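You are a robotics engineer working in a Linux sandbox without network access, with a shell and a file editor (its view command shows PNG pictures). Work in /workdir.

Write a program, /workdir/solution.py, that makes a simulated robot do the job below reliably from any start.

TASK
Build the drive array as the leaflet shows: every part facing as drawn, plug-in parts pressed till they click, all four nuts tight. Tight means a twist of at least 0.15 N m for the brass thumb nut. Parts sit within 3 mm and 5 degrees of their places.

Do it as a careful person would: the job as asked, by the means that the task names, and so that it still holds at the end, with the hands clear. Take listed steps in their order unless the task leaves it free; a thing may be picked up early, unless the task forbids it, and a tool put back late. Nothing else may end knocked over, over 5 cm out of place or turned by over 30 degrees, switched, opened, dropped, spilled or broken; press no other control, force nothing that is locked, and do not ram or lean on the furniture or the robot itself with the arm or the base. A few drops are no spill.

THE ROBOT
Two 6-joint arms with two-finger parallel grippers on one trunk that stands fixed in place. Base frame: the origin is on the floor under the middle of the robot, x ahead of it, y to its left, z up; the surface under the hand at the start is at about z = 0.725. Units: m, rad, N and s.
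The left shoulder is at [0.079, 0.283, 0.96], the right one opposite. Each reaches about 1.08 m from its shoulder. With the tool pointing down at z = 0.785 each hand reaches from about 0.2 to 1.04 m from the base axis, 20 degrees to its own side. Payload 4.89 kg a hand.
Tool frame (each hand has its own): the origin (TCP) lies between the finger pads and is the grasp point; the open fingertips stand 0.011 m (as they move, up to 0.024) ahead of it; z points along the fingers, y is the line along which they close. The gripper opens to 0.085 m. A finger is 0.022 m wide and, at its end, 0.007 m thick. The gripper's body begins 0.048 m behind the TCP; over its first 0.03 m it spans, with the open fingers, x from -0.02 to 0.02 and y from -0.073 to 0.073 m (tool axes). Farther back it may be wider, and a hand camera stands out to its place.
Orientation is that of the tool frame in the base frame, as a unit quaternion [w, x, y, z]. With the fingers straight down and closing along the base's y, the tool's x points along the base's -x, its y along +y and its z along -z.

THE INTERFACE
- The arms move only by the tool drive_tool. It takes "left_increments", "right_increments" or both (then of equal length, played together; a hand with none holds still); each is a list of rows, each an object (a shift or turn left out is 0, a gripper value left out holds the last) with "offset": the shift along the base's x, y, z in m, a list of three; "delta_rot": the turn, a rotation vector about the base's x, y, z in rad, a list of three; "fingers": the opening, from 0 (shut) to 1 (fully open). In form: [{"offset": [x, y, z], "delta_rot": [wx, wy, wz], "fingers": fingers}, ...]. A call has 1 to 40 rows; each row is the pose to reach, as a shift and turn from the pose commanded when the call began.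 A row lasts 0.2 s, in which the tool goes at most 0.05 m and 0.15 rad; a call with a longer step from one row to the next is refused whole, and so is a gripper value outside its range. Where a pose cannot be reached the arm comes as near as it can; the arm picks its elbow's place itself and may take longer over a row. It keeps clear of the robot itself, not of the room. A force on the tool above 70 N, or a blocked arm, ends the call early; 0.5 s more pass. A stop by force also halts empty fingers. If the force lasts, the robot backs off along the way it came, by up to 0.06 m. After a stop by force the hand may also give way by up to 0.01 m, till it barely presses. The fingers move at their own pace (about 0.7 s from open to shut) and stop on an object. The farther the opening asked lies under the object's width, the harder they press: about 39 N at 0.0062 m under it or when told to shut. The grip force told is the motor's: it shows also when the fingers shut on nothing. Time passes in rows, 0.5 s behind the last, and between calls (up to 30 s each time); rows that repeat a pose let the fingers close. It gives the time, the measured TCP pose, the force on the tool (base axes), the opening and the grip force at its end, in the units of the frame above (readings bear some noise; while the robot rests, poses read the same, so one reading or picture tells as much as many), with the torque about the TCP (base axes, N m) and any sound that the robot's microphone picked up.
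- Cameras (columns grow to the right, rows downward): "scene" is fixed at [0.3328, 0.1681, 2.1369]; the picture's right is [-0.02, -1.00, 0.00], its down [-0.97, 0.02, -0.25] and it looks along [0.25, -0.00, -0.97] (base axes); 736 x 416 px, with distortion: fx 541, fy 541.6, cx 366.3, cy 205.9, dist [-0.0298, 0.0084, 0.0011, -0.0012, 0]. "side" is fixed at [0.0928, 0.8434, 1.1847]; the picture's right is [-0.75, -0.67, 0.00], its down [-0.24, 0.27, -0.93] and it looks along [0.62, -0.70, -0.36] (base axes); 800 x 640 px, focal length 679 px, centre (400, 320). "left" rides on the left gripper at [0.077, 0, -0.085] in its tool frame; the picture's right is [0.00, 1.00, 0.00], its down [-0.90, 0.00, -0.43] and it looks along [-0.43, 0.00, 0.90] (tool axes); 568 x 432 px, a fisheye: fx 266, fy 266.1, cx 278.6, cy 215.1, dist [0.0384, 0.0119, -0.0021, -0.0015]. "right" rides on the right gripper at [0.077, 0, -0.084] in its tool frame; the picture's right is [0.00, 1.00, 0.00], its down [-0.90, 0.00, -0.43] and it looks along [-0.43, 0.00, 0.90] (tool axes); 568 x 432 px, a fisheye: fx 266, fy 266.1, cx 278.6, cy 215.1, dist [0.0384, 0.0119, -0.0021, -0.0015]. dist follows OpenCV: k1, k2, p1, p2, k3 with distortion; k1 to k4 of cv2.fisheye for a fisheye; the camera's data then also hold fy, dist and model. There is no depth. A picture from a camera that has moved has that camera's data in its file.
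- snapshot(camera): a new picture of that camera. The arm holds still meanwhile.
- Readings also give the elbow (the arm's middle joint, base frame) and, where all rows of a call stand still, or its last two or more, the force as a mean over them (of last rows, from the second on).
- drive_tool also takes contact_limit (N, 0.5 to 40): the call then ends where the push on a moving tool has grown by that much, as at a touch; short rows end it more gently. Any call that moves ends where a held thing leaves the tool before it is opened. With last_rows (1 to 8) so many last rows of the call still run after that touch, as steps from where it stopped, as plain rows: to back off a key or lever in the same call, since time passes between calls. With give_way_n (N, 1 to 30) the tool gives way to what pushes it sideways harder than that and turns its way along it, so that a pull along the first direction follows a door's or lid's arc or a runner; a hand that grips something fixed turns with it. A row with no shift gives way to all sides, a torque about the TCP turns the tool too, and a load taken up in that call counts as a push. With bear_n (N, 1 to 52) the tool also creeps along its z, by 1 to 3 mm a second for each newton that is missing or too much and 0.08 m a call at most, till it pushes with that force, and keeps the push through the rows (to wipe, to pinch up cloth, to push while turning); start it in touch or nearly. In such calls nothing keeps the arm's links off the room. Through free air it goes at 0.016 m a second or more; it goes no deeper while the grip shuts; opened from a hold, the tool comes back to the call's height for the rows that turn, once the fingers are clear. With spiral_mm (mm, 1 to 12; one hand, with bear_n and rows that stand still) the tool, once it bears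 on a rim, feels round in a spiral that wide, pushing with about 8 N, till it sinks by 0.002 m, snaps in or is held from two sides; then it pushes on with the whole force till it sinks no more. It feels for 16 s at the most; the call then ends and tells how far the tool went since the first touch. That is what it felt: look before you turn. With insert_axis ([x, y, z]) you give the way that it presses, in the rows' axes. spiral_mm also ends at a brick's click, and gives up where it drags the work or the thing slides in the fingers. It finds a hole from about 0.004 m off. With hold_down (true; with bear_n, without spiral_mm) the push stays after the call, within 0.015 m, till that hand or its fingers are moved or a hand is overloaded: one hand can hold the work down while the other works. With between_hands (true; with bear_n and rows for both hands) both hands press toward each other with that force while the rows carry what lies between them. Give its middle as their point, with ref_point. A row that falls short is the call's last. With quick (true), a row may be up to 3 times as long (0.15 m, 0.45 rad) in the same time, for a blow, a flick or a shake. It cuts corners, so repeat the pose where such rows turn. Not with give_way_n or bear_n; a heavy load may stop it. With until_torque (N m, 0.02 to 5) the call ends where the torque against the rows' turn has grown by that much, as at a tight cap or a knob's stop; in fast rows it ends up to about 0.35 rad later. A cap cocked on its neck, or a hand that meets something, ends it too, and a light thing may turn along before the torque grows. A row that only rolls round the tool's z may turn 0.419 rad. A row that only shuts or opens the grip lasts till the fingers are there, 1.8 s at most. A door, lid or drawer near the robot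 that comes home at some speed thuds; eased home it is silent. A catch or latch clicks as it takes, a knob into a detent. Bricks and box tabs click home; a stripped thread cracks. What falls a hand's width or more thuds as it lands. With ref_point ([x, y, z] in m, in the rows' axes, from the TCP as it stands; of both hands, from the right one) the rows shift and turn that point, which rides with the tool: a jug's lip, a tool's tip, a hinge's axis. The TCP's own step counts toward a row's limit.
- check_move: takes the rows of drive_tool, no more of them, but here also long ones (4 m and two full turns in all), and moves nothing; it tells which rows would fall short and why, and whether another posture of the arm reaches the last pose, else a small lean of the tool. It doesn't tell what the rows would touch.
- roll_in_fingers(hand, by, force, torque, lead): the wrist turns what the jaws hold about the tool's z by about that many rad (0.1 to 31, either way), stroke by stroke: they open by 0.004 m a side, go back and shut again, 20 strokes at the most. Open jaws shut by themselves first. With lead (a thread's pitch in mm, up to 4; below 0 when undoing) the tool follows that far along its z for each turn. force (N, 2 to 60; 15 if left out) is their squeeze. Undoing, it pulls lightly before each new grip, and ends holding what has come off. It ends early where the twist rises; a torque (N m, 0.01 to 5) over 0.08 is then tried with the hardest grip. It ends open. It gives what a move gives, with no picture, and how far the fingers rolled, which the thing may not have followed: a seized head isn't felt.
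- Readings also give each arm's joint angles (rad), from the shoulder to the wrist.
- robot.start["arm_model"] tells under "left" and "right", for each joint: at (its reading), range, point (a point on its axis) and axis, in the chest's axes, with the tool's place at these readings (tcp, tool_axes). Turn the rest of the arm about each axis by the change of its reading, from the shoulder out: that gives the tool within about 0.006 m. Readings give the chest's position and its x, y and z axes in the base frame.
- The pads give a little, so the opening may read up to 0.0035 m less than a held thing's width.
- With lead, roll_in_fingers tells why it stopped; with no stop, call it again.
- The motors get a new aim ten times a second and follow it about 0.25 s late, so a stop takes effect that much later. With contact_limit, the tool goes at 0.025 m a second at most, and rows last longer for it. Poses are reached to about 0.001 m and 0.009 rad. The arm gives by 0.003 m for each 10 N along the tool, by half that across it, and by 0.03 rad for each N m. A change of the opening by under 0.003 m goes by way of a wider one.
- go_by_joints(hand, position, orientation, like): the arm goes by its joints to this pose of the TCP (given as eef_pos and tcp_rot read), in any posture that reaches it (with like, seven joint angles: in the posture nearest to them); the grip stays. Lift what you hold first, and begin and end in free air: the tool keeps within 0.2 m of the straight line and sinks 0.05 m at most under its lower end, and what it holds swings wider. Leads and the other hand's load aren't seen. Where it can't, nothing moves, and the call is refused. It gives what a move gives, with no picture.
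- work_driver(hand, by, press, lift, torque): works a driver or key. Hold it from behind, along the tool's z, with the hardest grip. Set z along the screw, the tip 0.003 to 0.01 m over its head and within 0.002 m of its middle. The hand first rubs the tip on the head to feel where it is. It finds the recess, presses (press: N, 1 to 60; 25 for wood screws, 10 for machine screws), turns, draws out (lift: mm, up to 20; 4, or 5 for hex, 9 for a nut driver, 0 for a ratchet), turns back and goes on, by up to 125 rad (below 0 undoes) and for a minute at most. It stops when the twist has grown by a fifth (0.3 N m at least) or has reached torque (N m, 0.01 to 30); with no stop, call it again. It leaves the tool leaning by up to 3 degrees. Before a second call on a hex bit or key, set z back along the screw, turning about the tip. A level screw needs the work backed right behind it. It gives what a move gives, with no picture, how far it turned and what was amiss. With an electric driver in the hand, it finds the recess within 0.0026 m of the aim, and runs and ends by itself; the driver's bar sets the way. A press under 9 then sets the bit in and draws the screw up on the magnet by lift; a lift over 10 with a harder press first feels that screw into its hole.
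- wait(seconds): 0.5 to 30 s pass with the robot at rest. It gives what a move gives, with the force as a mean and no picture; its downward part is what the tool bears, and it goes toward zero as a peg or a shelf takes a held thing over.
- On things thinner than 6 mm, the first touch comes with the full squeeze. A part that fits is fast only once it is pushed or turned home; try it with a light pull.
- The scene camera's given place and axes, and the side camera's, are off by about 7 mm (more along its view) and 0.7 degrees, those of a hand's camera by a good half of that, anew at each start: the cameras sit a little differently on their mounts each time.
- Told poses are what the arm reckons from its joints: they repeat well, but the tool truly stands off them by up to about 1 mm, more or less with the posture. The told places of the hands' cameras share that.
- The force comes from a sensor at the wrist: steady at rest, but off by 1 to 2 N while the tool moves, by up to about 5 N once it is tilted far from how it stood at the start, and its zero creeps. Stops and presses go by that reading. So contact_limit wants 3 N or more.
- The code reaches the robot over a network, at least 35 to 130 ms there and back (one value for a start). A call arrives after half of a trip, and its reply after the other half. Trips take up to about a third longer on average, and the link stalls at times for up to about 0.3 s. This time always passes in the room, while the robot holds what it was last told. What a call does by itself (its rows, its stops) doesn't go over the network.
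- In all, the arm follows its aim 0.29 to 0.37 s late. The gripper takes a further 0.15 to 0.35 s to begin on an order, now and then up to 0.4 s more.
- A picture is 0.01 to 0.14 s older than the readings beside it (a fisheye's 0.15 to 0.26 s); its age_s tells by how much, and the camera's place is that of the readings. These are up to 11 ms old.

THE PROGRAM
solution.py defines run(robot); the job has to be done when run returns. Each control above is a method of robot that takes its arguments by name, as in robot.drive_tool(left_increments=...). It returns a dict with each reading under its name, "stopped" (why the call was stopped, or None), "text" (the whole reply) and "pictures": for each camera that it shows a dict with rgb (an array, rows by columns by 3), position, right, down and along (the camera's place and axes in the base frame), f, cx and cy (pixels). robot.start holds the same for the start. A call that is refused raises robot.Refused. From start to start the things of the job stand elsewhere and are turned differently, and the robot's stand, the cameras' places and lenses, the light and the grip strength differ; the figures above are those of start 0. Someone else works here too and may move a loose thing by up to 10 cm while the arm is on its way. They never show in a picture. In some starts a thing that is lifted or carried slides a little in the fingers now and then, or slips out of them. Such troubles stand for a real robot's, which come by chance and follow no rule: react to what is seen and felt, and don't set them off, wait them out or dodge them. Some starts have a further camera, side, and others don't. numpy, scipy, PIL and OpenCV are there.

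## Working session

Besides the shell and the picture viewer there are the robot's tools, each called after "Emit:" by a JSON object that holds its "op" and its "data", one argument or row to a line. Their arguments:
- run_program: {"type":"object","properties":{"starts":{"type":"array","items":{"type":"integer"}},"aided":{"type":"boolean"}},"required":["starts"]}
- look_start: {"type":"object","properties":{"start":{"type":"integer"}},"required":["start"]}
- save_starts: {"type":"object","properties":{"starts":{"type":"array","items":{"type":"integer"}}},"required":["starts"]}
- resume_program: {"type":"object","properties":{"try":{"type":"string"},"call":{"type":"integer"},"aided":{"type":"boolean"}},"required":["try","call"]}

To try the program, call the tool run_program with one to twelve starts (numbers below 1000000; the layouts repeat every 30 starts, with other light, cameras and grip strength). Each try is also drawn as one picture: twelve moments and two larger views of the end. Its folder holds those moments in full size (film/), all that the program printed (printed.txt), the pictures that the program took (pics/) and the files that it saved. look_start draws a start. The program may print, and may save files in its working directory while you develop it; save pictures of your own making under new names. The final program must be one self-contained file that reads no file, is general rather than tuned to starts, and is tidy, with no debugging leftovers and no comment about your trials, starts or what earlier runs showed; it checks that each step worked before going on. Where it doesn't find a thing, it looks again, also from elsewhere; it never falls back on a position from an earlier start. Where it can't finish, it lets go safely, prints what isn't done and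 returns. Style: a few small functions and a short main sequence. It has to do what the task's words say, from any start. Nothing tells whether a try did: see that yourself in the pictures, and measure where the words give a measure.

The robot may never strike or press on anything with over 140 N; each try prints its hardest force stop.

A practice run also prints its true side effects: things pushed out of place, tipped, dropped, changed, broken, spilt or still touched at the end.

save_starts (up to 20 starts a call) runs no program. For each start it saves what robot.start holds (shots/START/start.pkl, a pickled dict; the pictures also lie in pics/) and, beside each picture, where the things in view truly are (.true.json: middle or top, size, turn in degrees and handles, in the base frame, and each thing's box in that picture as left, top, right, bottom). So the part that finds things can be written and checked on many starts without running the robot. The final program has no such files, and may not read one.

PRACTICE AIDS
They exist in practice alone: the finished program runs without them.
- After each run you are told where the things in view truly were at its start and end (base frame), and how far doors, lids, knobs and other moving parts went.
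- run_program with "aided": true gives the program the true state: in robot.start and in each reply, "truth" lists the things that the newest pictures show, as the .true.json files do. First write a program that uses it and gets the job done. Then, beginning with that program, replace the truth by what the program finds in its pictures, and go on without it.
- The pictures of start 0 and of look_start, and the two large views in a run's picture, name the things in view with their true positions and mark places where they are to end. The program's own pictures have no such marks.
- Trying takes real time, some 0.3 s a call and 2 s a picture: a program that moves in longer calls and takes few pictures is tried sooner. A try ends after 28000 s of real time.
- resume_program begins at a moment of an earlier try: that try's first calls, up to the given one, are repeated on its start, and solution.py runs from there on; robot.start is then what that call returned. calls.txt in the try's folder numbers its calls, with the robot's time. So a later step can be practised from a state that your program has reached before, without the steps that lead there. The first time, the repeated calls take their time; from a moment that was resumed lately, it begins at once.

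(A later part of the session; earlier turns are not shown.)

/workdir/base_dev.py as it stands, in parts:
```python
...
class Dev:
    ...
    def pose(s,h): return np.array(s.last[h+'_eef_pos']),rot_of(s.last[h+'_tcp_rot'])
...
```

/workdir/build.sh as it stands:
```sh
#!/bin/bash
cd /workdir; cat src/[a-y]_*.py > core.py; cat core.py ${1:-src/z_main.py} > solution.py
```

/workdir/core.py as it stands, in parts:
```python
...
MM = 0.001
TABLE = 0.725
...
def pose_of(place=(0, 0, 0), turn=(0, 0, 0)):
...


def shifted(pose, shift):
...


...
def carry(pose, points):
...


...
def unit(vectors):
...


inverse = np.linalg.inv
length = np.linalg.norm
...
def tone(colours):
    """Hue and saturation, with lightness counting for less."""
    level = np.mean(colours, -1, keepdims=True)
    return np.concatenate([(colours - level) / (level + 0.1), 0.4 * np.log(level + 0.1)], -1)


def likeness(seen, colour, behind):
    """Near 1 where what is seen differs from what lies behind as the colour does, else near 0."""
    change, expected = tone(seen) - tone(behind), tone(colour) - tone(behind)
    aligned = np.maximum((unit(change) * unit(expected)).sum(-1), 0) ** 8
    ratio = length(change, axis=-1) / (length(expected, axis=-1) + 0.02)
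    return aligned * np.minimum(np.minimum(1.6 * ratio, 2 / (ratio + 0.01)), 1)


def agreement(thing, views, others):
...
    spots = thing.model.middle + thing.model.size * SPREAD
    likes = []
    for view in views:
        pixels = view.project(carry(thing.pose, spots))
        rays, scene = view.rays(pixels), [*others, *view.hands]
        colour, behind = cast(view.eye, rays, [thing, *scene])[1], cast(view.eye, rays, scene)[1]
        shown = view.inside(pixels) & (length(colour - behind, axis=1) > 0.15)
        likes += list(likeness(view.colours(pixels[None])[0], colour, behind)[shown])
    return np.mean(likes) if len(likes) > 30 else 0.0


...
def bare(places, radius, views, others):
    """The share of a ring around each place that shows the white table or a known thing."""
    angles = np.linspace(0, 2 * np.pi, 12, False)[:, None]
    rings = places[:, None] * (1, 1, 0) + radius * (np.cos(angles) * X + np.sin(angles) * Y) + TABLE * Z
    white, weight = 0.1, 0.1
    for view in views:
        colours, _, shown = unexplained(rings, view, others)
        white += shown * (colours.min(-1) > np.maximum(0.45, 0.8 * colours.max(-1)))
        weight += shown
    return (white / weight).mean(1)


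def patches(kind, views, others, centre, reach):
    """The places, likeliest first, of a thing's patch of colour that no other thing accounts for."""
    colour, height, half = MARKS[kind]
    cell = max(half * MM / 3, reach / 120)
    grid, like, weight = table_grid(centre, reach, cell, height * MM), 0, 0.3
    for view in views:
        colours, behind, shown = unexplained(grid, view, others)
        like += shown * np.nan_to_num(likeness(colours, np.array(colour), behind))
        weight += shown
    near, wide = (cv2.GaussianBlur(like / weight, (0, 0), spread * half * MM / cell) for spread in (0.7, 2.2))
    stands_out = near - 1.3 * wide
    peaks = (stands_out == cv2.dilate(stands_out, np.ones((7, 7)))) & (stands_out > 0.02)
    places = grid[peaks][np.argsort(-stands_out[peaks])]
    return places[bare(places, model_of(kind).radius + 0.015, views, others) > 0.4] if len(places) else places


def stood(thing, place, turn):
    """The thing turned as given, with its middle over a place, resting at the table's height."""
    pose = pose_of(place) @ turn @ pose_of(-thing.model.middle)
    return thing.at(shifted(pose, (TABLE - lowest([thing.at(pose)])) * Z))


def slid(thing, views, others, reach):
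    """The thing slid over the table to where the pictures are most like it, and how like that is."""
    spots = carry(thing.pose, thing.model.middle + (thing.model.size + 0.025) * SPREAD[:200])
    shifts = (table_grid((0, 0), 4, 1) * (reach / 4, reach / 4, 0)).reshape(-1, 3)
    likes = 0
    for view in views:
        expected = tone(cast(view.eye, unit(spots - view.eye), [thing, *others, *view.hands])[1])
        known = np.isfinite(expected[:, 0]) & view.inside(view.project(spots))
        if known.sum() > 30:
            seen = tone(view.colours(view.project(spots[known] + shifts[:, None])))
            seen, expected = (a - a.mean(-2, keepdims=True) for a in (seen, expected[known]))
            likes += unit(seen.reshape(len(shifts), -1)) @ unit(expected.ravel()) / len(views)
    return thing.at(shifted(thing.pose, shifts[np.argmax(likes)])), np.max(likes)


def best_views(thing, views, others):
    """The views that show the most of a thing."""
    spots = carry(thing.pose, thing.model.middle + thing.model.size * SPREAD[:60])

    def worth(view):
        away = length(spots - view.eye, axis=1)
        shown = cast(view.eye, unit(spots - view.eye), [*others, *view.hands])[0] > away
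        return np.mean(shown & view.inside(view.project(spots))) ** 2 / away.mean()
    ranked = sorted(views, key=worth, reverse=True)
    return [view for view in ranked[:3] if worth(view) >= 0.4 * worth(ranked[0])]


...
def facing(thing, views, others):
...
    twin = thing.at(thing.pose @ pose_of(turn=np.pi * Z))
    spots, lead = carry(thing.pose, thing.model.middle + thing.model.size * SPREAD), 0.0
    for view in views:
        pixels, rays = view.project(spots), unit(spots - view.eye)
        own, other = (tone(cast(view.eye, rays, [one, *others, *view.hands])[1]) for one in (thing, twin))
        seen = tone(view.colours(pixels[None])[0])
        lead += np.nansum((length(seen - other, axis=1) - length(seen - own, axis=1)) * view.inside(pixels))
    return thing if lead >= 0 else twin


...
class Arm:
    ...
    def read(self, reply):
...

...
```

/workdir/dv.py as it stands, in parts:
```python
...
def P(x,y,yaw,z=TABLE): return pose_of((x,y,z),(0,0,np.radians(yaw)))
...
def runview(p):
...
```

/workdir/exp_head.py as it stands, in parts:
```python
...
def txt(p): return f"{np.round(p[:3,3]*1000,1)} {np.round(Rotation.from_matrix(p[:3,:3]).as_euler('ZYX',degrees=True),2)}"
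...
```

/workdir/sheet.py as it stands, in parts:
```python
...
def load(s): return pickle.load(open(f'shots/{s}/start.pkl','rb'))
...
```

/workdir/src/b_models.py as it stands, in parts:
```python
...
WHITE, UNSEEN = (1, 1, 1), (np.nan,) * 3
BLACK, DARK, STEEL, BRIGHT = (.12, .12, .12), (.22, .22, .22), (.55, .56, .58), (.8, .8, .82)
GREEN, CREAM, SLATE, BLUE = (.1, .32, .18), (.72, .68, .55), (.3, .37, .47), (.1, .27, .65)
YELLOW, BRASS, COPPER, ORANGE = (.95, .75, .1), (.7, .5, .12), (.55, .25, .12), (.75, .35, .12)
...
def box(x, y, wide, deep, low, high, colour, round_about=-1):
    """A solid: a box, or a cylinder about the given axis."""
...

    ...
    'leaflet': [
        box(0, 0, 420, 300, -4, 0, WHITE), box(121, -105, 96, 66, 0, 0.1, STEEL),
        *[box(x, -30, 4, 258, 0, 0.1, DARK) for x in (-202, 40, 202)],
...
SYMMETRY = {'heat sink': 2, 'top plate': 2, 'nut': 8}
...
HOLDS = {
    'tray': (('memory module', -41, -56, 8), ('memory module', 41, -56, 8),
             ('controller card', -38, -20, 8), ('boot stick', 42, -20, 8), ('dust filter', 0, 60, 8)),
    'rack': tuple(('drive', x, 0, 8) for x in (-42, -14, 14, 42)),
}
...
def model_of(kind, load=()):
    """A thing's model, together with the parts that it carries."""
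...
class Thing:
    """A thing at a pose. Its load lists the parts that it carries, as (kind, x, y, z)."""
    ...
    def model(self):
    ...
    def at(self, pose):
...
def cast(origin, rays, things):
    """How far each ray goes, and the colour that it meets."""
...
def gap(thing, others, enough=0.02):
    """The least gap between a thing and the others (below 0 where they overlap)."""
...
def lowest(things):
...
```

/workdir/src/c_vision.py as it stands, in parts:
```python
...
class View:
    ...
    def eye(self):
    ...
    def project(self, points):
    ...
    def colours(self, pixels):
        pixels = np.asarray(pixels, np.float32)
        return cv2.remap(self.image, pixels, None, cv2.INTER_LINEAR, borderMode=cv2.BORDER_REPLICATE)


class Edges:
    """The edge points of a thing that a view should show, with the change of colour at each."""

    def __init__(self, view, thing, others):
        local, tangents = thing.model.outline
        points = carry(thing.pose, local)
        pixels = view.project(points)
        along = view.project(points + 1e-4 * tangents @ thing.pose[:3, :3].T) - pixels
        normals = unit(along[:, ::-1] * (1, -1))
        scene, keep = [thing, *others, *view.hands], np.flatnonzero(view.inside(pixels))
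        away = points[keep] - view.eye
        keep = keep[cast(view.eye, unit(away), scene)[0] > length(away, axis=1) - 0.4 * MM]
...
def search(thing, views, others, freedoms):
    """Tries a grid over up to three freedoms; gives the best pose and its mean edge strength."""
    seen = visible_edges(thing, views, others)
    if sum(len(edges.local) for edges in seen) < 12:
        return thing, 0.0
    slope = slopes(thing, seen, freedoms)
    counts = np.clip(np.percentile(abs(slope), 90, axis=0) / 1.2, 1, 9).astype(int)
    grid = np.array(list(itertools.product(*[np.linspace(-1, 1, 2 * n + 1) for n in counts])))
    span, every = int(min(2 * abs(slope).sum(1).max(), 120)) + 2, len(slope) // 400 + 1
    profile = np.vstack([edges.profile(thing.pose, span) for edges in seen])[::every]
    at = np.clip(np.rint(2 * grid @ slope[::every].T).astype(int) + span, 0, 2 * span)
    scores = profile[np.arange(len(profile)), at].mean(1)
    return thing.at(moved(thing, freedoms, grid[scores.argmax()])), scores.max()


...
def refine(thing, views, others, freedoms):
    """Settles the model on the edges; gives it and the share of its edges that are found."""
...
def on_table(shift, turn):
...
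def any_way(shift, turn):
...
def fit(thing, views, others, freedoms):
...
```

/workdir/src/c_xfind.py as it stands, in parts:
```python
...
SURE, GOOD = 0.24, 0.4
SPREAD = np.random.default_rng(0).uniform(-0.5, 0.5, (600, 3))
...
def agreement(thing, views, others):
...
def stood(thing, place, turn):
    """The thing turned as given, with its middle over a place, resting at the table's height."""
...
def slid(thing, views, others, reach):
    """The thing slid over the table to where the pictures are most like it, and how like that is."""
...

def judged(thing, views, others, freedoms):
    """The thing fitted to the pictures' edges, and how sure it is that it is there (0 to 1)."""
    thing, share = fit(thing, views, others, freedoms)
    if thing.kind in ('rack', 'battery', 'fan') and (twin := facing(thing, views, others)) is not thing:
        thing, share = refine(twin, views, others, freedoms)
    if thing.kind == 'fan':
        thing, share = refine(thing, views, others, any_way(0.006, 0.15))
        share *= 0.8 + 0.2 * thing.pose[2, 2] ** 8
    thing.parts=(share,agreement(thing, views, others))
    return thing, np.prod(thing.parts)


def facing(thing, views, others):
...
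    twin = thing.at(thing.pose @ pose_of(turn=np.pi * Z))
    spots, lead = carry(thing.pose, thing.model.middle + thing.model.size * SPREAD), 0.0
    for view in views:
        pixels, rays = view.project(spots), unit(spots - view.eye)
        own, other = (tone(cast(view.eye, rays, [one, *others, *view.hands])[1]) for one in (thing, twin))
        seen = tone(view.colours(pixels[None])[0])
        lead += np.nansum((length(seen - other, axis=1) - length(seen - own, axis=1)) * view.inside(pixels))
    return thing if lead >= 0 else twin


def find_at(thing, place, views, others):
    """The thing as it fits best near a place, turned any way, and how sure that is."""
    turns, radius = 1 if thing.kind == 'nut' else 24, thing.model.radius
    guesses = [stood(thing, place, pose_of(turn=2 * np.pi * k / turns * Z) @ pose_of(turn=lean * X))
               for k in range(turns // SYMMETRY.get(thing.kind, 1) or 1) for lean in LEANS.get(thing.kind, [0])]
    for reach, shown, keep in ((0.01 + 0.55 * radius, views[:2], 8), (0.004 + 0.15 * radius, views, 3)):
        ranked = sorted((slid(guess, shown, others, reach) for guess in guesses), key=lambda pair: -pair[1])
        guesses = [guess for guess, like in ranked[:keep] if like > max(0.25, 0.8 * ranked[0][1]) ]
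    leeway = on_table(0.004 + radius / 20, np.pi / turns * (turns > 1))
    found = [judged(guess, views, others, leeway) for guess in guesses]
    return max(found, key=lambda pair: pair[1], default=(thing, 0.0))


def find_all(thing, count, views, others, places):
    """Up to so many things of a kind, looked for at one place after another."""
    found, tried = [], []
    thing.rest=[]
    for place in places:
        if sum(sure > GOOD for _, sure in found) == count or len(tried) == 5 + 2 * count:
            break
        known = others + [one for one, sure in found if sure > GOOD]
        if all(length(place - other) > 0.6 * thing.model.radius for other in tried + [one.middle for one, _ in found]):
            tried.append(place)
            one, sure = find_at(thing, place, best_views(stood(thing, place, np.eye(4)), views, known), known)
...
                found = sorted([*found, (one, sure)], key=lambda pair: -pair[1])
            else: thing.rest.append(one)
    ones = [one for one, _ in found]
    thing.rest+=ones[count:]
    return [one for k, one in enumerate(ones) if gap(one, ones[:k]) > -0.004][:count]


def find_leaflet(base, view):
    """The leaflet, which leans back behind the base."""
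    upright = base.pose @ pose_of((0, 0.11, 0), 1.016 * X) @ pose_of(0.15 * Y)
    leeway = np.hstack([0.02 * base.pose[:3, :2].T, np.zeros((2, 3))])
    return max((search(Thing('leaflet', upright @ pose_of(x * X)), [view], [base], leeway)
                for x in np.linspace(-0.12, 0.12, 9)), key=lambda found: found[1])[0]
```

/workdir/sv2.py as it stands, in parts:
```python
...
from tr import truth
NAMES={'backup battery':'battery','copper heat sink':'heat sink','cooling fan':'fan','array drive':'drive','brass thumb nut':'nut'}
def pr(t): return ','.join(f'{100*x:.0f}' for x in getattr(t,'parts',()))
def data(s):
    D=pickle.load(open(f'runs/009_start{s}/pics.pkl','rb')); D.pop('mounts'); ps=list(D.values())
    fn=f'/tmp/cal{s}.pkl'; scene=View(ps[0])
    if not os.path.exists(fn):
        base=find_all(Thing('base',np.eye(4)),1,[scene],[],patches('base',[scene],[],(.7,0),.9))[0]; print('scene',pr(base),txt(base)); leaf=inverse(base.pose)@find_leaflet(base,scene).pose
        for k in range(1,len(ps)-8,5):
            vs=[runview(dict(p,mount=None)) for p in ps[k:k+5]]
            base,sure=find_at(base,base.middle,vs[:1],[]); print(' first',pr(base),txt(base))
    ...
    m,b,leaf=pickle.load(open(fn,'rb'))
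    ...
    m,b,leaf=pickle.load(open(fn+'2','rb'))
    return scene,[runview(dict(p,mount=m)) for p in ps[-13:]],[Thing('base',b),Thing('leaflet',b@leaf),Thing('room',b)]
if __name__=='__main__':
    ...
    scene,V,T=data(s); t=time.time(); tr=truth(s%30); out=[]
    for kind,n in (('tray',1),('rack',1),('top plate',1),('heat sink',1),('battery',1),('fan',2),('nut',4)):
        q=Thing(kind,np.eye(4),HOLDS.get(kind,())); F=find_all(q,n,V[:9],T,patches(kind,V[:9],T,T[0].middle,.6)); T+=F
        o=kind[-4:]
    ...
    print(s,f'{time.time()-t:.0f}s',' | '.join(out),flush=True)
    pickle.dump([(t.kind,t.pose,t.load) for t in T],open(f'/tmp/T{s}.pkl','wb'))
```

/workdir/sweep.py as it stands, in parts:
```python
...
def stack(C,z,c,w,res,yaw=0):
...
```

View /workdir/v/a.png

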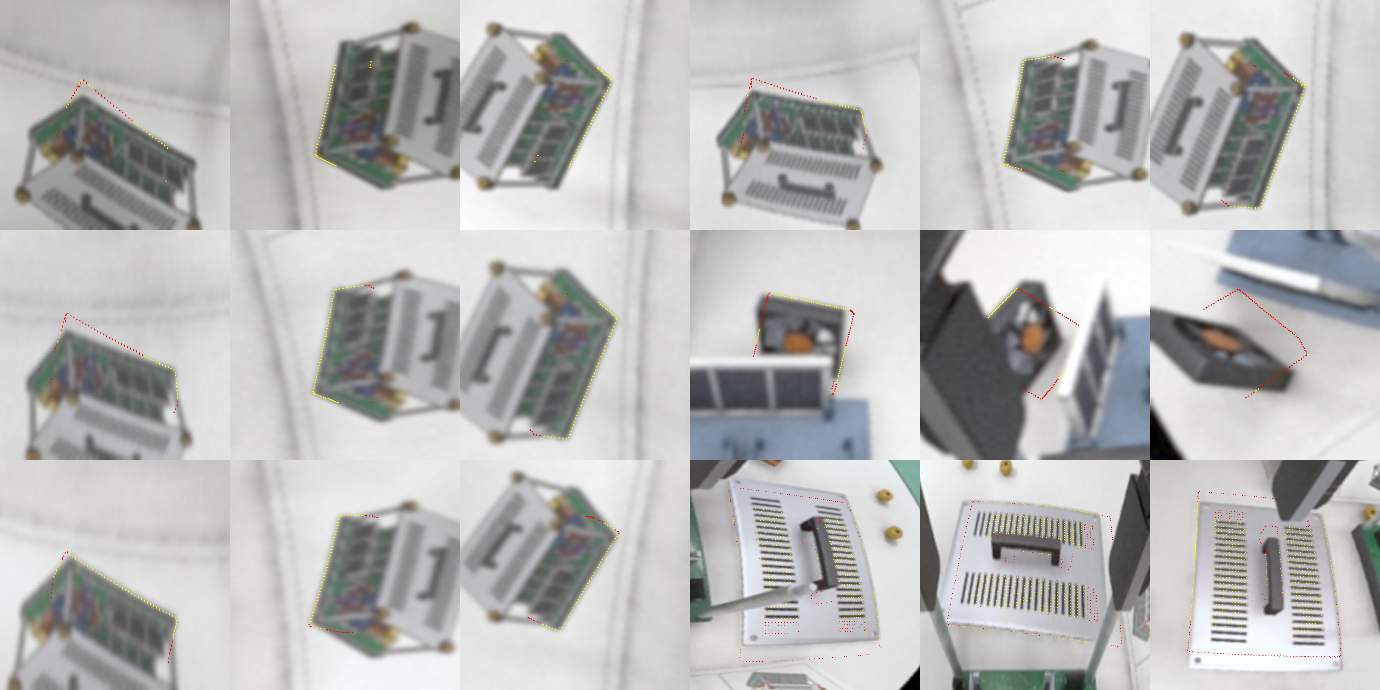

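```bash
cd /workdir && python - <<'E'
s=open('src/c_vision.py').read()
s=s.replace("""    counts = np.clip(np.percentile(abs(slope), 90, axis=0) / 1.2, 1, 9).astype(int)
    grid = np.array(list(itertools.product(*[np.linspace(-1, 1, 2 * n + 1) for n in counts])))
""","""    counts = np.clip(np.percentile(abs(slope), 90, axis=0) / 1.2, 1, 9 if len(freedoms) > 2 else 35)
    grid = np.array(list(itertools.product(*[np.linspace(-1, 1, 2 * int(n) + 1) for n in counts])))
""")
s=s.replace("freedoms)\n\n\n\ndef","freedoms)\n\n\ndef")
open('src/c_vision.py','w').write(s)
s=open('src/b_models.py').read()
s=s.replace("box(0, 0, 420, 300, -4, 0, WHITE)","box(0, 0, 420, 300, -30, 0, WHITE)")
open('src/b_models.py','w').write(s)
s=open('src/c_xfind.py').read()
a=s.index('def judged'); b=s.index('def facing')
s=s[:a]+'''def judged(thing, views, others, freedoms):
    """The thing fitted to the pictures' edges, and how sure it is that it is there (0 to 1)."""
    thing, share = fit(thing, views, others, freedoms)
    second = thing
    if thing.model.radius > 0.07:  # it may have settled one slot or one drive off
        second = search(thing, views, others, on_table(0.032, 0)[:2])[0]
    if thing.kind in ('rack', 'battery', 'fan'):
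        second = facing(second, views, others)
    if not np.allclose(second.pose, thing.pose, atol=0.003):
        thing, share = refine(second, views, others, freedoms)
    if thing.kind == 'fan':
        thing, share = refine(thing, views, others, any_way(0.006, 0.15))
    if gap(thing, others) < -0.012:
        return thing, 0.0
    thing.parts=(share,agreement(thing, views, others))
    return thing, np.prod(thing.parts)


'''+s[b:]
a=s.index('def find_at'); b=s.index('def find_all')
s=s[:a]+'''def find_at(thing, place, views, others):
    """The thing as it fits best near a place, turned any way, and how sure that is."""
    turns, radius, found = 24, thing.model.radius, [(thing, 0.0)]
    for lean in LEANS.get(thing.kind, [0]):
        guesses = [stood(thing, place, pose_of(turn=2 * np.pi * k / turns * Z) @ pose_of(turn=lean * X))
                   for k in range(turns // SYMMETRY.get(thing.kind, 1))]
        for reach, shown, keep in ((0.01 + 0.55 * radius, views[:2], 8), (0.004 + 0.2 * radius, views, 3)):
            ranked = sorted((slid(guess, shown, others, reach) for guess in guesses), key=lambda pair: -pair[1])
            guesses = [guess for guess, like in ranked[:keep] if like > max(0.25, 0.8 * ranked[0][1])]
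        found += [judged(guess, views, others, on_table(0.004 + radius / 20, np.pi / turns)) for guess in guesses]
        if max(sure for _, sure in found) > 0.65:
            break
    return max(found, key=lambda pair: pair[1])


'''+s[b:]
s=s.replace("if sure > SURE and gap(one, [other for other in known if other.kind != 'leaflet']) > -0.008:","if sure > SURE:")
s=s.replace("sure > GOOD","sure > GOOD.get(thing.kind, 0.4)").replace("SURE, GOOD = 0.24, 0.4","SURE, GOOD = 0.24, {'fan': 0.6, 'rack': 0.3}")
a=s.index('def find_leaflet')
s=s[:a]+'''def find_leaflet(base, views):
    """The leaflet, which leans back behind the base."""
    upright = base.pose @ pose_of((0, 0.12, 0), 1.016 * X) @ pose_of(0.15 * Y)
    leeway = np.hstack([0.025 * base.pose[:3, :2].T, np.zeros((2, 3))])
    return max((search(Thing('leaflet', upright @ pose_of(x * X)), views, [base], leeway)
                for x in np.linspace(-0.12, 0.12, 7)), key=lambda found: found[1])[0]
'''
open('src/c_xfind.py','w').write(s)
s=open('sv2.py').read()
s=s.replace("find_leaflet(base,scene)","find_leaflet(base,[scene])").replace("    return scene,[runview(dict(p,mount=m)) for p in ps[-13:]],[Thing('base',b),Thing('leaflet',b@leaf),Thing('room',b)]","""    V=[runview(dict(p,mount=m)) for p in ps[-13:]]
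    if not os.path.exists(fn+'3'):
        l=find_leaflet(Thing('base',b),[V[6],V[7]]); print((inverse(b)@l.pose)[:3,3].round(3),leaf[:3,3].round(3)); pickle.dump(l.pose,open(fn+'3','wb'))
    return scene,V,[Thing('base',b),Thing('leaflet',pickle.load(open(fn+'3','rb'))),Thing('room',b)]""")
open('sv2.py','w').write(s)
E
./build.sh exp4.py;export OMP_NUM_THREADS=1 OPENBLAS_NUM_THREADS=1; python sv2.py 62 63 64 65 66 72 > /tmp/o1 2>&1 & python sv2.py 74 82 84 88 69 80; wait; cat /tmp/o1
```

```text
[0.012 0.218 0.128] [0.    0.202 0.128]
74 37s tray 63,80@-90 | rack 53,66@-83 | late 90,57/2mm-0d | sink 78,83/1mm180d | tery 79,73/1mm0d | fan 97,92/2mm-2dT1 98,88/1mm0dT1 | nut 85,79 83,71 74,65 73,58
[-0.002  0.196  0.128] [-0.003  0.206  0.128]
82 55s tray 63,78@-90 | rack MISSING [7:39,52] | late 89,72/1mm180d | sink 83,85/1mm270d | tery 71,78/1mm-2d | fan 96,86/1mm-2dT1 95,74/2mm2dT9 | nut 91,72 87,73 78,67 81,54
[0.    0.205 0.128] [0.    0.209 0.128]
84 44s tray 67,83@-90 | rack 60,60@-95 | late 92,46/1mm-0d | sink 85,86/1mm181d | tery 70,69/1mm-1d | fan 97,93/4mm1dT1 96,93/1mm-0dT1 | nut 95,74 86,76 81,70 74,57
[-0.     0.205  0.128] [0.    0.203 0.128]
88 35s tray 69,78@-87 | rack 60,68@-89 | late 92,53/0mm-0d | sink 78,89/1mm-90d | tery 74,77/1mm1d | fan 99,94/2mm-0dT1 77,86/1mm-2dT2 | nut 94,77 89,79 96,72 91,74
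[-0.019  0.191  0.128] [-0.02   0.201  0.128]
69 59s tray 66,77@-90 | rack 66,67@-91 | late 51,57/27mm-0d [6:15,28] | sink 91,85/1mm0d | tery 91,81/1mm-1d | fan 97,87/281mm53dT58 99,84/1mm1dT0 [2:24,19] | nut 95,75 100,69 80,55 78,54
[-0.05   0.202  0.128] [-0.05   0.199  0.128]
80 49s tray 69,80@-88 | rack 52,69@-85 | late 81,64/1mm180d | sink 73,78/2mm-90d | tery 65,67/1mm-3d | fan 93,96/2mm3dT2 93,86/1mm-1dT1 [5:21,77] | nut 94,75 89,71 73,74 69,57 [9:47,57]
[0.    0.205 0.128] [0.    0.206 0.128]
62 49s tray 62,79@-90 | rack 49,66@-83 | late 89,59/3mm1d | sink 58,85/4mm1d | tery 75,79/1mm1d | fan 100,83/2mm0dT1 77,95/3mm-0dT58 | nut 88,80 82,77 60,70 62,55 [9:35,73]
[0.01  0.216 0.128] [-0.035  0.209  0.128]
63 43s tray 62,77@-90 | rack 58,66@-107 | late 91,52/1mm180d | sink 80,88/1mm0d | tery 81,71/1mm-0d | fan 93,88/2mm-1dT1 82,75/3mm-1dT2 [1:26,41] | nut 88,75 80,74 79,54 35,90 [9:49,59]
[0.002 0.199 0.128] [0.    0.206 0.128]
64 38s tray 70,82@-135 | rack 54,63@-116 | late 93,60/1mm180d | sink 64,82/0mm1d | tery 64,82/2mm1d | fan 98,92/1mm0dT2 96,85/2mm2dT1 | nut 92,78 86,76 83,76 63,53 [9:43,53]
[0.01  0.196 0.128] [0.011 0.202 0.128]
65 39s tray 65,78@-96 | rack 56,66@-79 | late 80,82/0mm0d | sink 81,86/0mm0d | tery 78,71/1mm-1d | fan 98,91/3mm2dT2 77,89/1mm-4dT4 | nut 94,72 79,78 69,75 69,65
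[0.    0.205 0.128] [0.    0.209 0.128]
66 42s tray 65,78@-92 | rack 66,67@-89 | late 91,53/1mm0d | sink 87,89/0mm-90d | tery 86,82/1mm1d | fan 99,95/1mm1dT1 96,82/1mm0dT1 | nut 92,83 97,75 90,80 89,78
[0.    0.205 0.128] [-0.     0.209  0.128]
72 39s tray 64,73@-102 | rack 52,63@-72 | late 94,80/1mm-0d | sink 84,87/1mm91d | tery 86,81/0mm0d | fan 95,91/1mm-0dT0 72,88/525mm40dT0 | nut 94,76 89,77 85,77 79,76
```

```bash
cd /workdir && cat > t4.py <<'E'
from sv2 import *
def get(s):
    scene,V,T0=data(s); return V[:9],[Thing(*t) for t in pickle.load(open(f'/tmp/T{s}.pkl','rb'))]
V,T=get(82); rack=Thing('rack',P(.6949,-.2184,-68.5),HOLDS['rack']); o=[t for t in T if t.kind in('base','tray','room','leaflet')]; vs=best_views(rack,V,o)
for r in (.001,.032,.04): q,sc=search(rack,vs,o,on_table(r,0)[:2]); print(txt(q),sc)
q,sc=search(rack.at(P(.6842,-.1919,-68.3)),vs,o,on_table(.001,0)[:2]); print(txt(q),sc)
V,T=get(69); print([txt(t) for t in T if t.kind in('fan','top plate')]); o=[t for t in T if t.kind not in('fan','nut')]
pl=patches('fan',V,o,T[0].middle,.6); print(pl[:6].round(3).tolist())
print(patches('top plate',V,T[:5],T[0].middle,.6)[:3].round(3).tolist())
V,T=get(72);  o=[t for t in T if t.kind not in('fan','nut')]
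pl=patches('fan',V,o,T[0].middle,.6); print(pl[:9].round(3).tolist())
f=Thing('fan',P(.866,-.112,-102,.733)); vs=best_views(f,V,o); q,s=judged(f,vs,o,on_table(.005,.1)); print(txt(q),pr(q)); q,s=find_at(f,f.middle,vs,o);print(txt(q),pr(q))
V,T=get(63); print([txt(t) for t in T if t.kind=='nut'])
E
python t4.py
```

```text
rack [ 694.9 -218.4  725. ] [-68.5   0.    0. ] 0.33654442834652937
rack [ 683.8 -191.3  725. ] [-68.5   0.    0. ] 0.345571227836093
rack [ 683.6 -190.5  725. ] [-68.5   0.    0. ] 0.34270921924218656
rack [ 684.2 -191.9  725. ] [-68.3   0.    0. ] 0.4990144189891662
['top plate [789.3 370.4 725. ] [1.61 0.   0.  ]', 'fan [ 444.6 -529.7  728.9] [-73.36  -2.27 -57.77]', 'fan [ 637.7 -298.8  723.1] [-1.2516e+02  2.0000e-01 -2.0000e-02]']
[[0.65, -0.28, 0.76], [0.625, -0.315, 0.76], [0.94, 0.105, 0.76], [0.815, -0.175, 0.76], [0.505, -0.485, 0.76], [1.0, -0.215, 0.76]]
[[0.795, 0.37, 0.728], [0.495, -0.55, 0.728], [0.635, -0.31, 0.728]]
[[0.955, 0.185, 0.76], [0.75, -0.01, 0.76], [1.105, 0.345, 0.76], [0.955, 0.31, 0.76], [0.28, -0.27, 0.76], [1.085, -0.07, 0.76], [0.87, -0.085, 0.76], [0.7, -0.13, 0.76], [1.1, 0.485, 0.76]]
fan [ 866.3 -110.4  733.1] [-102.68    1.13   -0.61] 74,62
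fan [ 866.4 -110.3  733. ] [-102.68    1.18   -0.59] 75,62
['nut [701.5 291.2 725. ] [5.66 0.   0.  ]', 'nut [623.4 297.2 725. ] [20.64  0.    0.  ]', 'nut [703.2  -9.8 725. ] [-9.38  0.    0.  ]', 'nut [ 861.5 -449.   725. ] [-9.37  0.    0.  ]']
```

```bash
cd /workdir && cat > src/c_xfind.py <<'E'

# ---------------------------------------------------------------- finding things

# The patch that gives a thing away: its colour, its height and its half width (mm).
MARKS = {'base': (GREEN, 23, 70), 'tray': (SLATE, 8, 60), 'rack': (SLATE, 30, 50),
         'top plate': (STEEL, 3, 60), 'heat sink': (COPPER, 18, 16), 'battery': (YELLOW, 15, 11),
         'fan': (BLACK, 35, 14), 'nut': (BRASS, 11, 8)}
LEANS = {'fan': (0, 1.05, -1.05)}
PITCHES = {'rack': 0.028, 'top plate': 0.009}
SURE, CERTAIN = 0.35, {'fan': 0.7, 'rack': 0.38}
SPREAD = np.random.default_rng(0).uniform(-0.5, 0.5, (600, 3))


def spots_in(thing, count, margin=0.0):
    return carry(thing.pose, thing.model.middle + (thing.model.size + margin) * SPREAD[:count])


def table_grid(centre, reach, cell, height=0.0):
    steps = np.arange(-reach, reach + cell / 2, cell)
    return np.stack(np.meshgrid(centre[0] + steps, centre[1] + steps, TABLE + height), -1)[:, :, 0]


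def tone(colours):
    """Hue and saturation, with lightness counting for less."""
    level = np.mean(colours, -1, keepdims=True)
    return np.concatenate([(colours - level) / (level + 0.1), 0.4 * np.log(level + 0.1)], -1)


def likeness(seen, colour, behind):
    """Near 1 where what is seen differs from what lies behind as the colour does, else near 0."""
    change, expected = tone(seen) - tone(behind), tone(colour) - tone(behind)
    aligned = np.maximum((unit(change) * unit(expected)).sum(-1), 0) ** 8
    ratio = length(change, axis=-1) / (length(expected, axis=-1) + 0.02)
    return aligned * np.minimum(np.minimum(1.6 * ratio, 2 / (ratio + 0.01)), 1)


def agreement(thing, views, others):
    """How well the pictures show the thing's colours in its place (0 to 1)."""
    spots, likes = spots_in(thing, 600), []
    for view in views:
        colour, behind = view.expects(spots, [thing, *others])[1], view.expects(spots, others)[1]
        seen, inside = view.shows(spots)
        likes += list(likeness(seen, colour, behind)[inside & (length(colour - behind, axis=1) > 0.15)])
    return np.mean(likes) if len(likes) > 30 else 0.0


def bare(places, radius, views, others):
    """The share of a ring around each place that shows the white table or a known thing."""
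    angles = np.linspace(0, 2 * np.pi, 12, False)[:, None]
    rings = places[:, None] * (1, 1, 0) + radius * (np.cos(angles) * X + np.sin(angles) * Y) + TABLE * Z
    white, weight = 0.0, 0.01
    for view in views:
        (seen, inside), hidden = view.shows(rings), view.expects(rings, others)[0]
        worth = inside * np.where(hidden, 0.2, 1) * view.expects(rings, [])[2]
        white += worth * (hidden | (seen.min(-1) > np.maximum(0.55, 0.8 * seen.max(-1))))
        weight += worth
    return (white / weight).mean(1)


def patches(kind, views, others, centre, reach):
    """The places, likeliest first, of a thing's patch of colour that no other thing accounts for."""
    colour, height, half = MARKS[kind]
    cell = max(half * MM / 3, reach / 120)
    grid, like, weight = table_grid(centre, reach, cell, height * MM), 0, 0.3
    for view in views:
        (seen, inside), (hidden, behind, steep) = view.shows(grid), view.expects(grid, others)
        like += (inside & ~hidden) * steep * np.nan_to_num(likeness(seen, np.array(colour), behind))
        weight += (inside & ~hidden) * steep
    near, wide = (cv2.GaussianBlur(like / weight, (0, 0), spread * half * MM / cell) for spread in (0.7, 2.2))
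    stands_out = near - 1.3 * wide
    peaks = (stands_out == cv2.dilate(stands_out, np.ones((7, 7)))) & (stands_out > 0.015)
    places = grid[peaks][np.argsort(-stands_out[peaks])]
    return places[bare(places, model_of(kind).radius + 0.015, views, others) > 0.5] if len(places) else []


def stood(thing, place, turn):
    """The thing turned as given, with its middle over a place, resting at the table's height."""
    pose = pose_of(place) @ turn @ pose_of(-thing.model.middle)
    return thing.at(shifted(pose, (TABLE - lowest([thing.at(pose)])) * Z))


def best_views(thing, views, others):
    """The views that show the most of a thing."""
    spots = spots_in(thing, 60)
    worths = [np.mean(view.shows(spots)[1] & ~view.expects(spots, others)[0]) ** 2
              / length(thing.middle - view.eye) for view in views]
    count = 5 if thing.kind == 'nut' else 3
    return [views[k] for k in np.argsort(worths)[::-1][:count] if worths[k] >= 0.4 * max(worths)]


def slid(thing, views, others, reach):
    """The thing slid over the table to where the pictures are most like it, and how like that is."""
    spots, likes = spots_in(thing, 200, 0.025), 0
    shifts = (table_grid((0, 0), 4, 1) * (reach / 4, reach / 4, 0)).reshape(-1, 3)
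    for view in views:
        expected = tone(view.expects(spots, [thing, *others])[1])
        known = np.isfinite(expected[:, 0]) & view.shows(spots)[1]
        if known.sum() > 30:
            seen = tone(view.shows(spots[known] + shifts[:, None])[0])
            seen, expected = (a - a.mean(-2, keepdims=True) for a in (seen, expected[known]))
            likes += unit(seen.reshape(len(shifts), -1)) @ unit(expected.ravel()) / len(views)
    return thing.at(shifted(thing.pose, shifts[np.argmax(likes)])), np.max(likes)


def facing(thing, views, others):
    """The thing or the same turned half round, whichever the pictures show."""
    twin, spots, lead = thing.at(thing.pose @ pose_of(turn=np.pi * Z)), spots_in(thing, 600), 0.0
    for view in views:
        seen, inside = view.shows(spots)
        own, other = (length(tone(seen) - tone(view.expects(spots, [one, *others])[1]), axis=1)
                      for one in (thing, twin))
        lead += np.nansum((other - own) * inside)
    return thing if lead >= 0 else twin


def judged(thing, views, others, freedoms):
    """The thing fitted to the pictures' edges, and how sure it is that it is there (0 to 1)."""
    thing, share = fit(thing, views, others, freedoms)
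    if thing.kind in ('rack', 'battery', 'fan') and (twin := facing(thing, views, others)) is not thing:
        thing, share = refine(twin, views, others, freedoms)
    for step in np.array([1, -1]) * PITCHES[thing.kind] if thing.kind in PITCHES else ():
        while (beside := refine(thing.at(thing.pose @ pose_of(step * X)), views, others, freedoms))[1] > share:
            thing, share = beside
    if thing.kind == 'fan':
        thing, share = refine(thing, views, others, any_way(0.006, 0.15))
    thing.parts=(share,agreement(thing, views, others))
    return thing, share * np.sqrt(agreement(thing, views, others)) * (gap(thing, others) > -0.012)


def find_at(thing, place, views, others):
    """The thing as it fits best near a place, turned any way, and how sure that is."""
    turns, radius, found = 24, thing.model.radius, [(thing, 0.0)]
    for lean in LEANS.get(thing.kind, [0]):
        guesses = [stood(thing, place, pose_of(turn=2 * np.pi * k / turns * Z) @ pose_of(turn=lean * X))
                   for k in range(turns // SYMMETRY.get(thing.kind, 1))]
        for reach, shown, keep in ((0.01 + 0.55 * radius, views[:2], 8), (0.004 + 0.2 * radius, views, 3)):
            ranked = sorted((slid(guess, shown, others, reach) for guess in guesses), key=lambda pair: -pair[1])
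            guesses = [guess for guess, like in ranked[:keep] if like > max(0.2, 0.8 * ranked[0][1])]
        found += [judged(guess, views, others, on_table(0.004 + radius / 20, np.pi / turns)) for guess in guesses]
        if max(sure for _, sure in found) > 0.7:
            break
    return max(found, key=lambda pair: pair[1])


def find_all(thing, count, views, others, centre, reach):
    """Up to so many things of a kind within reach of a place on the table."""
    certain, likely = [], []
    thing.rest=[]
    for place in patches(thing.kind, views, others, centre, reach)[:6 + 3 * count]:
        if len(certain) < count and all(length(place - one.middle) > one.model.radius for one in certain):
            shown = best_views(stood(thing, place, np.eye(4)), views, others + certain)
            one, sure = find_at(thing, place, shown, others + certain)
            if sure > CERTAIN.get(thing.kind, 0.45):
                certain.append(one)
            elif sure > SURE:
                likely.append((sure, one))
            else: thing.rest.append(one)
    found = certain + [one for _, one in sorted(likely, key=lambda pair: -pair[0])]
    thing.rest+=found[count:]
    return [one for k, one in enumerate(found) if gap(one, found[:k]) > -0.006][:count]


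def find_leaflet(base, views):
    """The leaflet, which leans back behind the base."""
    upright = base.pose @ pose_of((0, 0.12, 0), 1.016 * X) @ pose_of(0.15 * Y)
    leeway = np.hstack([0.025 * base.pose[:3, :2].T, np.zeros((2, 3))])
    return max((search(Thing('leaflet', upright @ pose_of(x * X)), views, [base], leeway)
                for x in np.linspace(-0.12, 0.12, 7)), key=lambda found: found[1])[0]
E
python - <<'E'
s=open('/workdir/src/c_vision.py').read()
s=s.replace('''        return cv2.remap(self.image, pixels, None, cv2.INTER_LINEAR, borderMode=cv2.BORDER_REPLICATE)
''','''        return cv2.remap(self.image, pixels, None, cv2.INTER_LINEAR, borderMode=cv2.BORDER_REPLICATE)

    def shows(self, points):
        """The colour seen towards each point, and whether it is in the picture."""
        pixels = self.project(points)
        return self.colours(pixels.reshape(-1, *pixels.shape[-2:])).reshape(points.shape), self.inside(pixels)

    def expects(self, points, things):
        """For each point: whether the things hide it, the colour they show, how steeply it is seen."""
        away = points - self.eye
        depth, colour = cast(self.eye, unit(away).reshape(-1, 3), [*things, *self.hands])
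        hidden = depth.reshape(away.shape[:-1]) < length(away, axis=-1) - 0.005
        return hidden, colour.reshape(away.shape), -unit(away)[..., 2]
''')
open('/workdir/src/c_vision.py','w').write(s)
s=open('/workdir/src/c_xfind.py').read()
s=s.replace("""        (seen, inside), hidden = view.shows(rings), view.expects(rings, others)[0]
        worth = inside * np.where(hidden, 0.2, 1) * view.expects(rings, [])[2]
""","""        (seen, inside), (hidden, behind, steep) = view.shows(rings), view.expects(rings, others)
        worth = inside * np.where(hidden, 0.2, 1) * steep * np.isfinite(behind[..., 0])
""")
open('/workdir/src/c_xfind.py','w').write(s)
s=open('/workdir/sv2.py').read()
s=s.replace("patches(kind,V[:9],T,T[0].middle,.6))","T[0].middle,.6)").replace("patches('base',[scene],[],(.7,0),.9))","(.7,0),.9)")
open('/workdir/sv2.py','w').write(s)
E
./build.sh exp4.py;export OMP_NUM_THREADS=1 OPENBLAS_NUM_THREADS=1; python sv2.py 62 63 64 65 66 72 > /tmp/o1 2>&1 & python sv2.py 74 82 84 88 69 80; wait; cat /tmp/o1
```

```text
74 44s tray 63,80@-90 | rack 53,66@-83 | late 90,57/2mm-0d | sink 71,86/1mm-90d | tery 79,73/1mm0d | fan 97,92/2mm-2dT1 98,88/1mm0dT1 [1:12,42] | nut 81,71 89,73 79,62 68,67
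82 39s tray 63,78@-90 | rack 57,62@-68 | late 89,72/1mm180d | sink 83,85/1mm270d | tery 71,78/1mm-2d | fan 95,74/2mm2dT9 96,86/1mm-2dT1 | nut 91,73 71,64 91,72 85,61
84 123s tray 67,83@-90 | rack MISSING [4:14,36] | late 92,46/1mm-0d | sink 85,86/1mm181d | tery 70,69/1mm-1d | fan 96,93/1mm-0dT1 97,93/4mm1dT1 | nut 90,75 97,71 76,68 69,52
88 42s tray 69,78@-87 | rack 60,68@-89 | late 92,53/0mm-0d | sink 78,89/1mm-90d | tery 74,77/1mm1d | fan 77,86/1mm-2dT2 99,94/2mm-0dT1 | nut 92,75 91,77 89,79 89,63
69 61s tray 66,77@-90 | rack 66,67@-91 | late 68,61/1mm-0d | sink 91,85/1mm0d | tery 91,81/1mm-1d | fan 99,84/1mm1dT0 100,99/2mm179dT0 | nut 95,75 84,61 79,54 82,48
80 65s tray 69,80@-88 | rack 52,69@-85 | late 81,64/1mm180d | sink 73,78/2mm-90d | tery 65,67/1mm-3d | fan 93,86/1mm-1dT1 93,96/2mm3dT2 | nut 94,75 78,72 84,64 57,43 [14:51,10]
62 139s tray 62,79@-90 | rack 44,71@-7 [3:16,36] | late 89,59/3mm1d | sink 58,85/4mm1d | tery 75,79/1mm1d | fan 69,92/2mm1dT58 51,51/307mm5dT9 [10:40,29] | nut 87,76 80,78 65,66 70,60
63 45s tray 62,77@-90 | rack 58,66@-107 | late 91,52/1mm180d | sink 80,88/1mm0d | tery 81,71/1mm-0d | fan 82,75/3mm-1dT2 93,88/2mm-1dT1 | nut 86,73 88,72 82,61 76,48
64 41s tray 70,82@-135 | rack 54,63@-116 | late 93,60/1mm180d | sink 64,82/0mm1d | tery 64,82/2mm1d | fan 96,85/2mm2dT1 98,92/1mm0dT2 | nut 88,76 82,77 86,76 69,55
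65 61s tray 65,78@-96 | rack 56,66@-79 | late 80,82/0mm0d | sink 81,86/0mm0d | tery 78,71/1mm-1d | fan 98,91/3mm2dT2 77,89/1mm-4dT4 | nut 85,71 78,68 76,46 55,51 [14:80,9]
66 50s tray 65,78@-92 | rack 66,67@-89 | late 85,53/1mm0d | sink 87,89/0mm-90d | tery 86,82/1mm1d | fan 99,95/1mm1dT1 96,82/1mm0dT1 | nut 86,79 88,78 89,79 88,61
72 81s tray 64,73@-102 | rack 52,63@-72 | late 94,80/1mm-0d | sink 84,87/1mm91d | tery 86,81/0mm0d | fan 95,91/1mm-0dT0 70,57/1mm179dT2 [10:26,49] | nut 90,77 79,75 90,78 85,75
```

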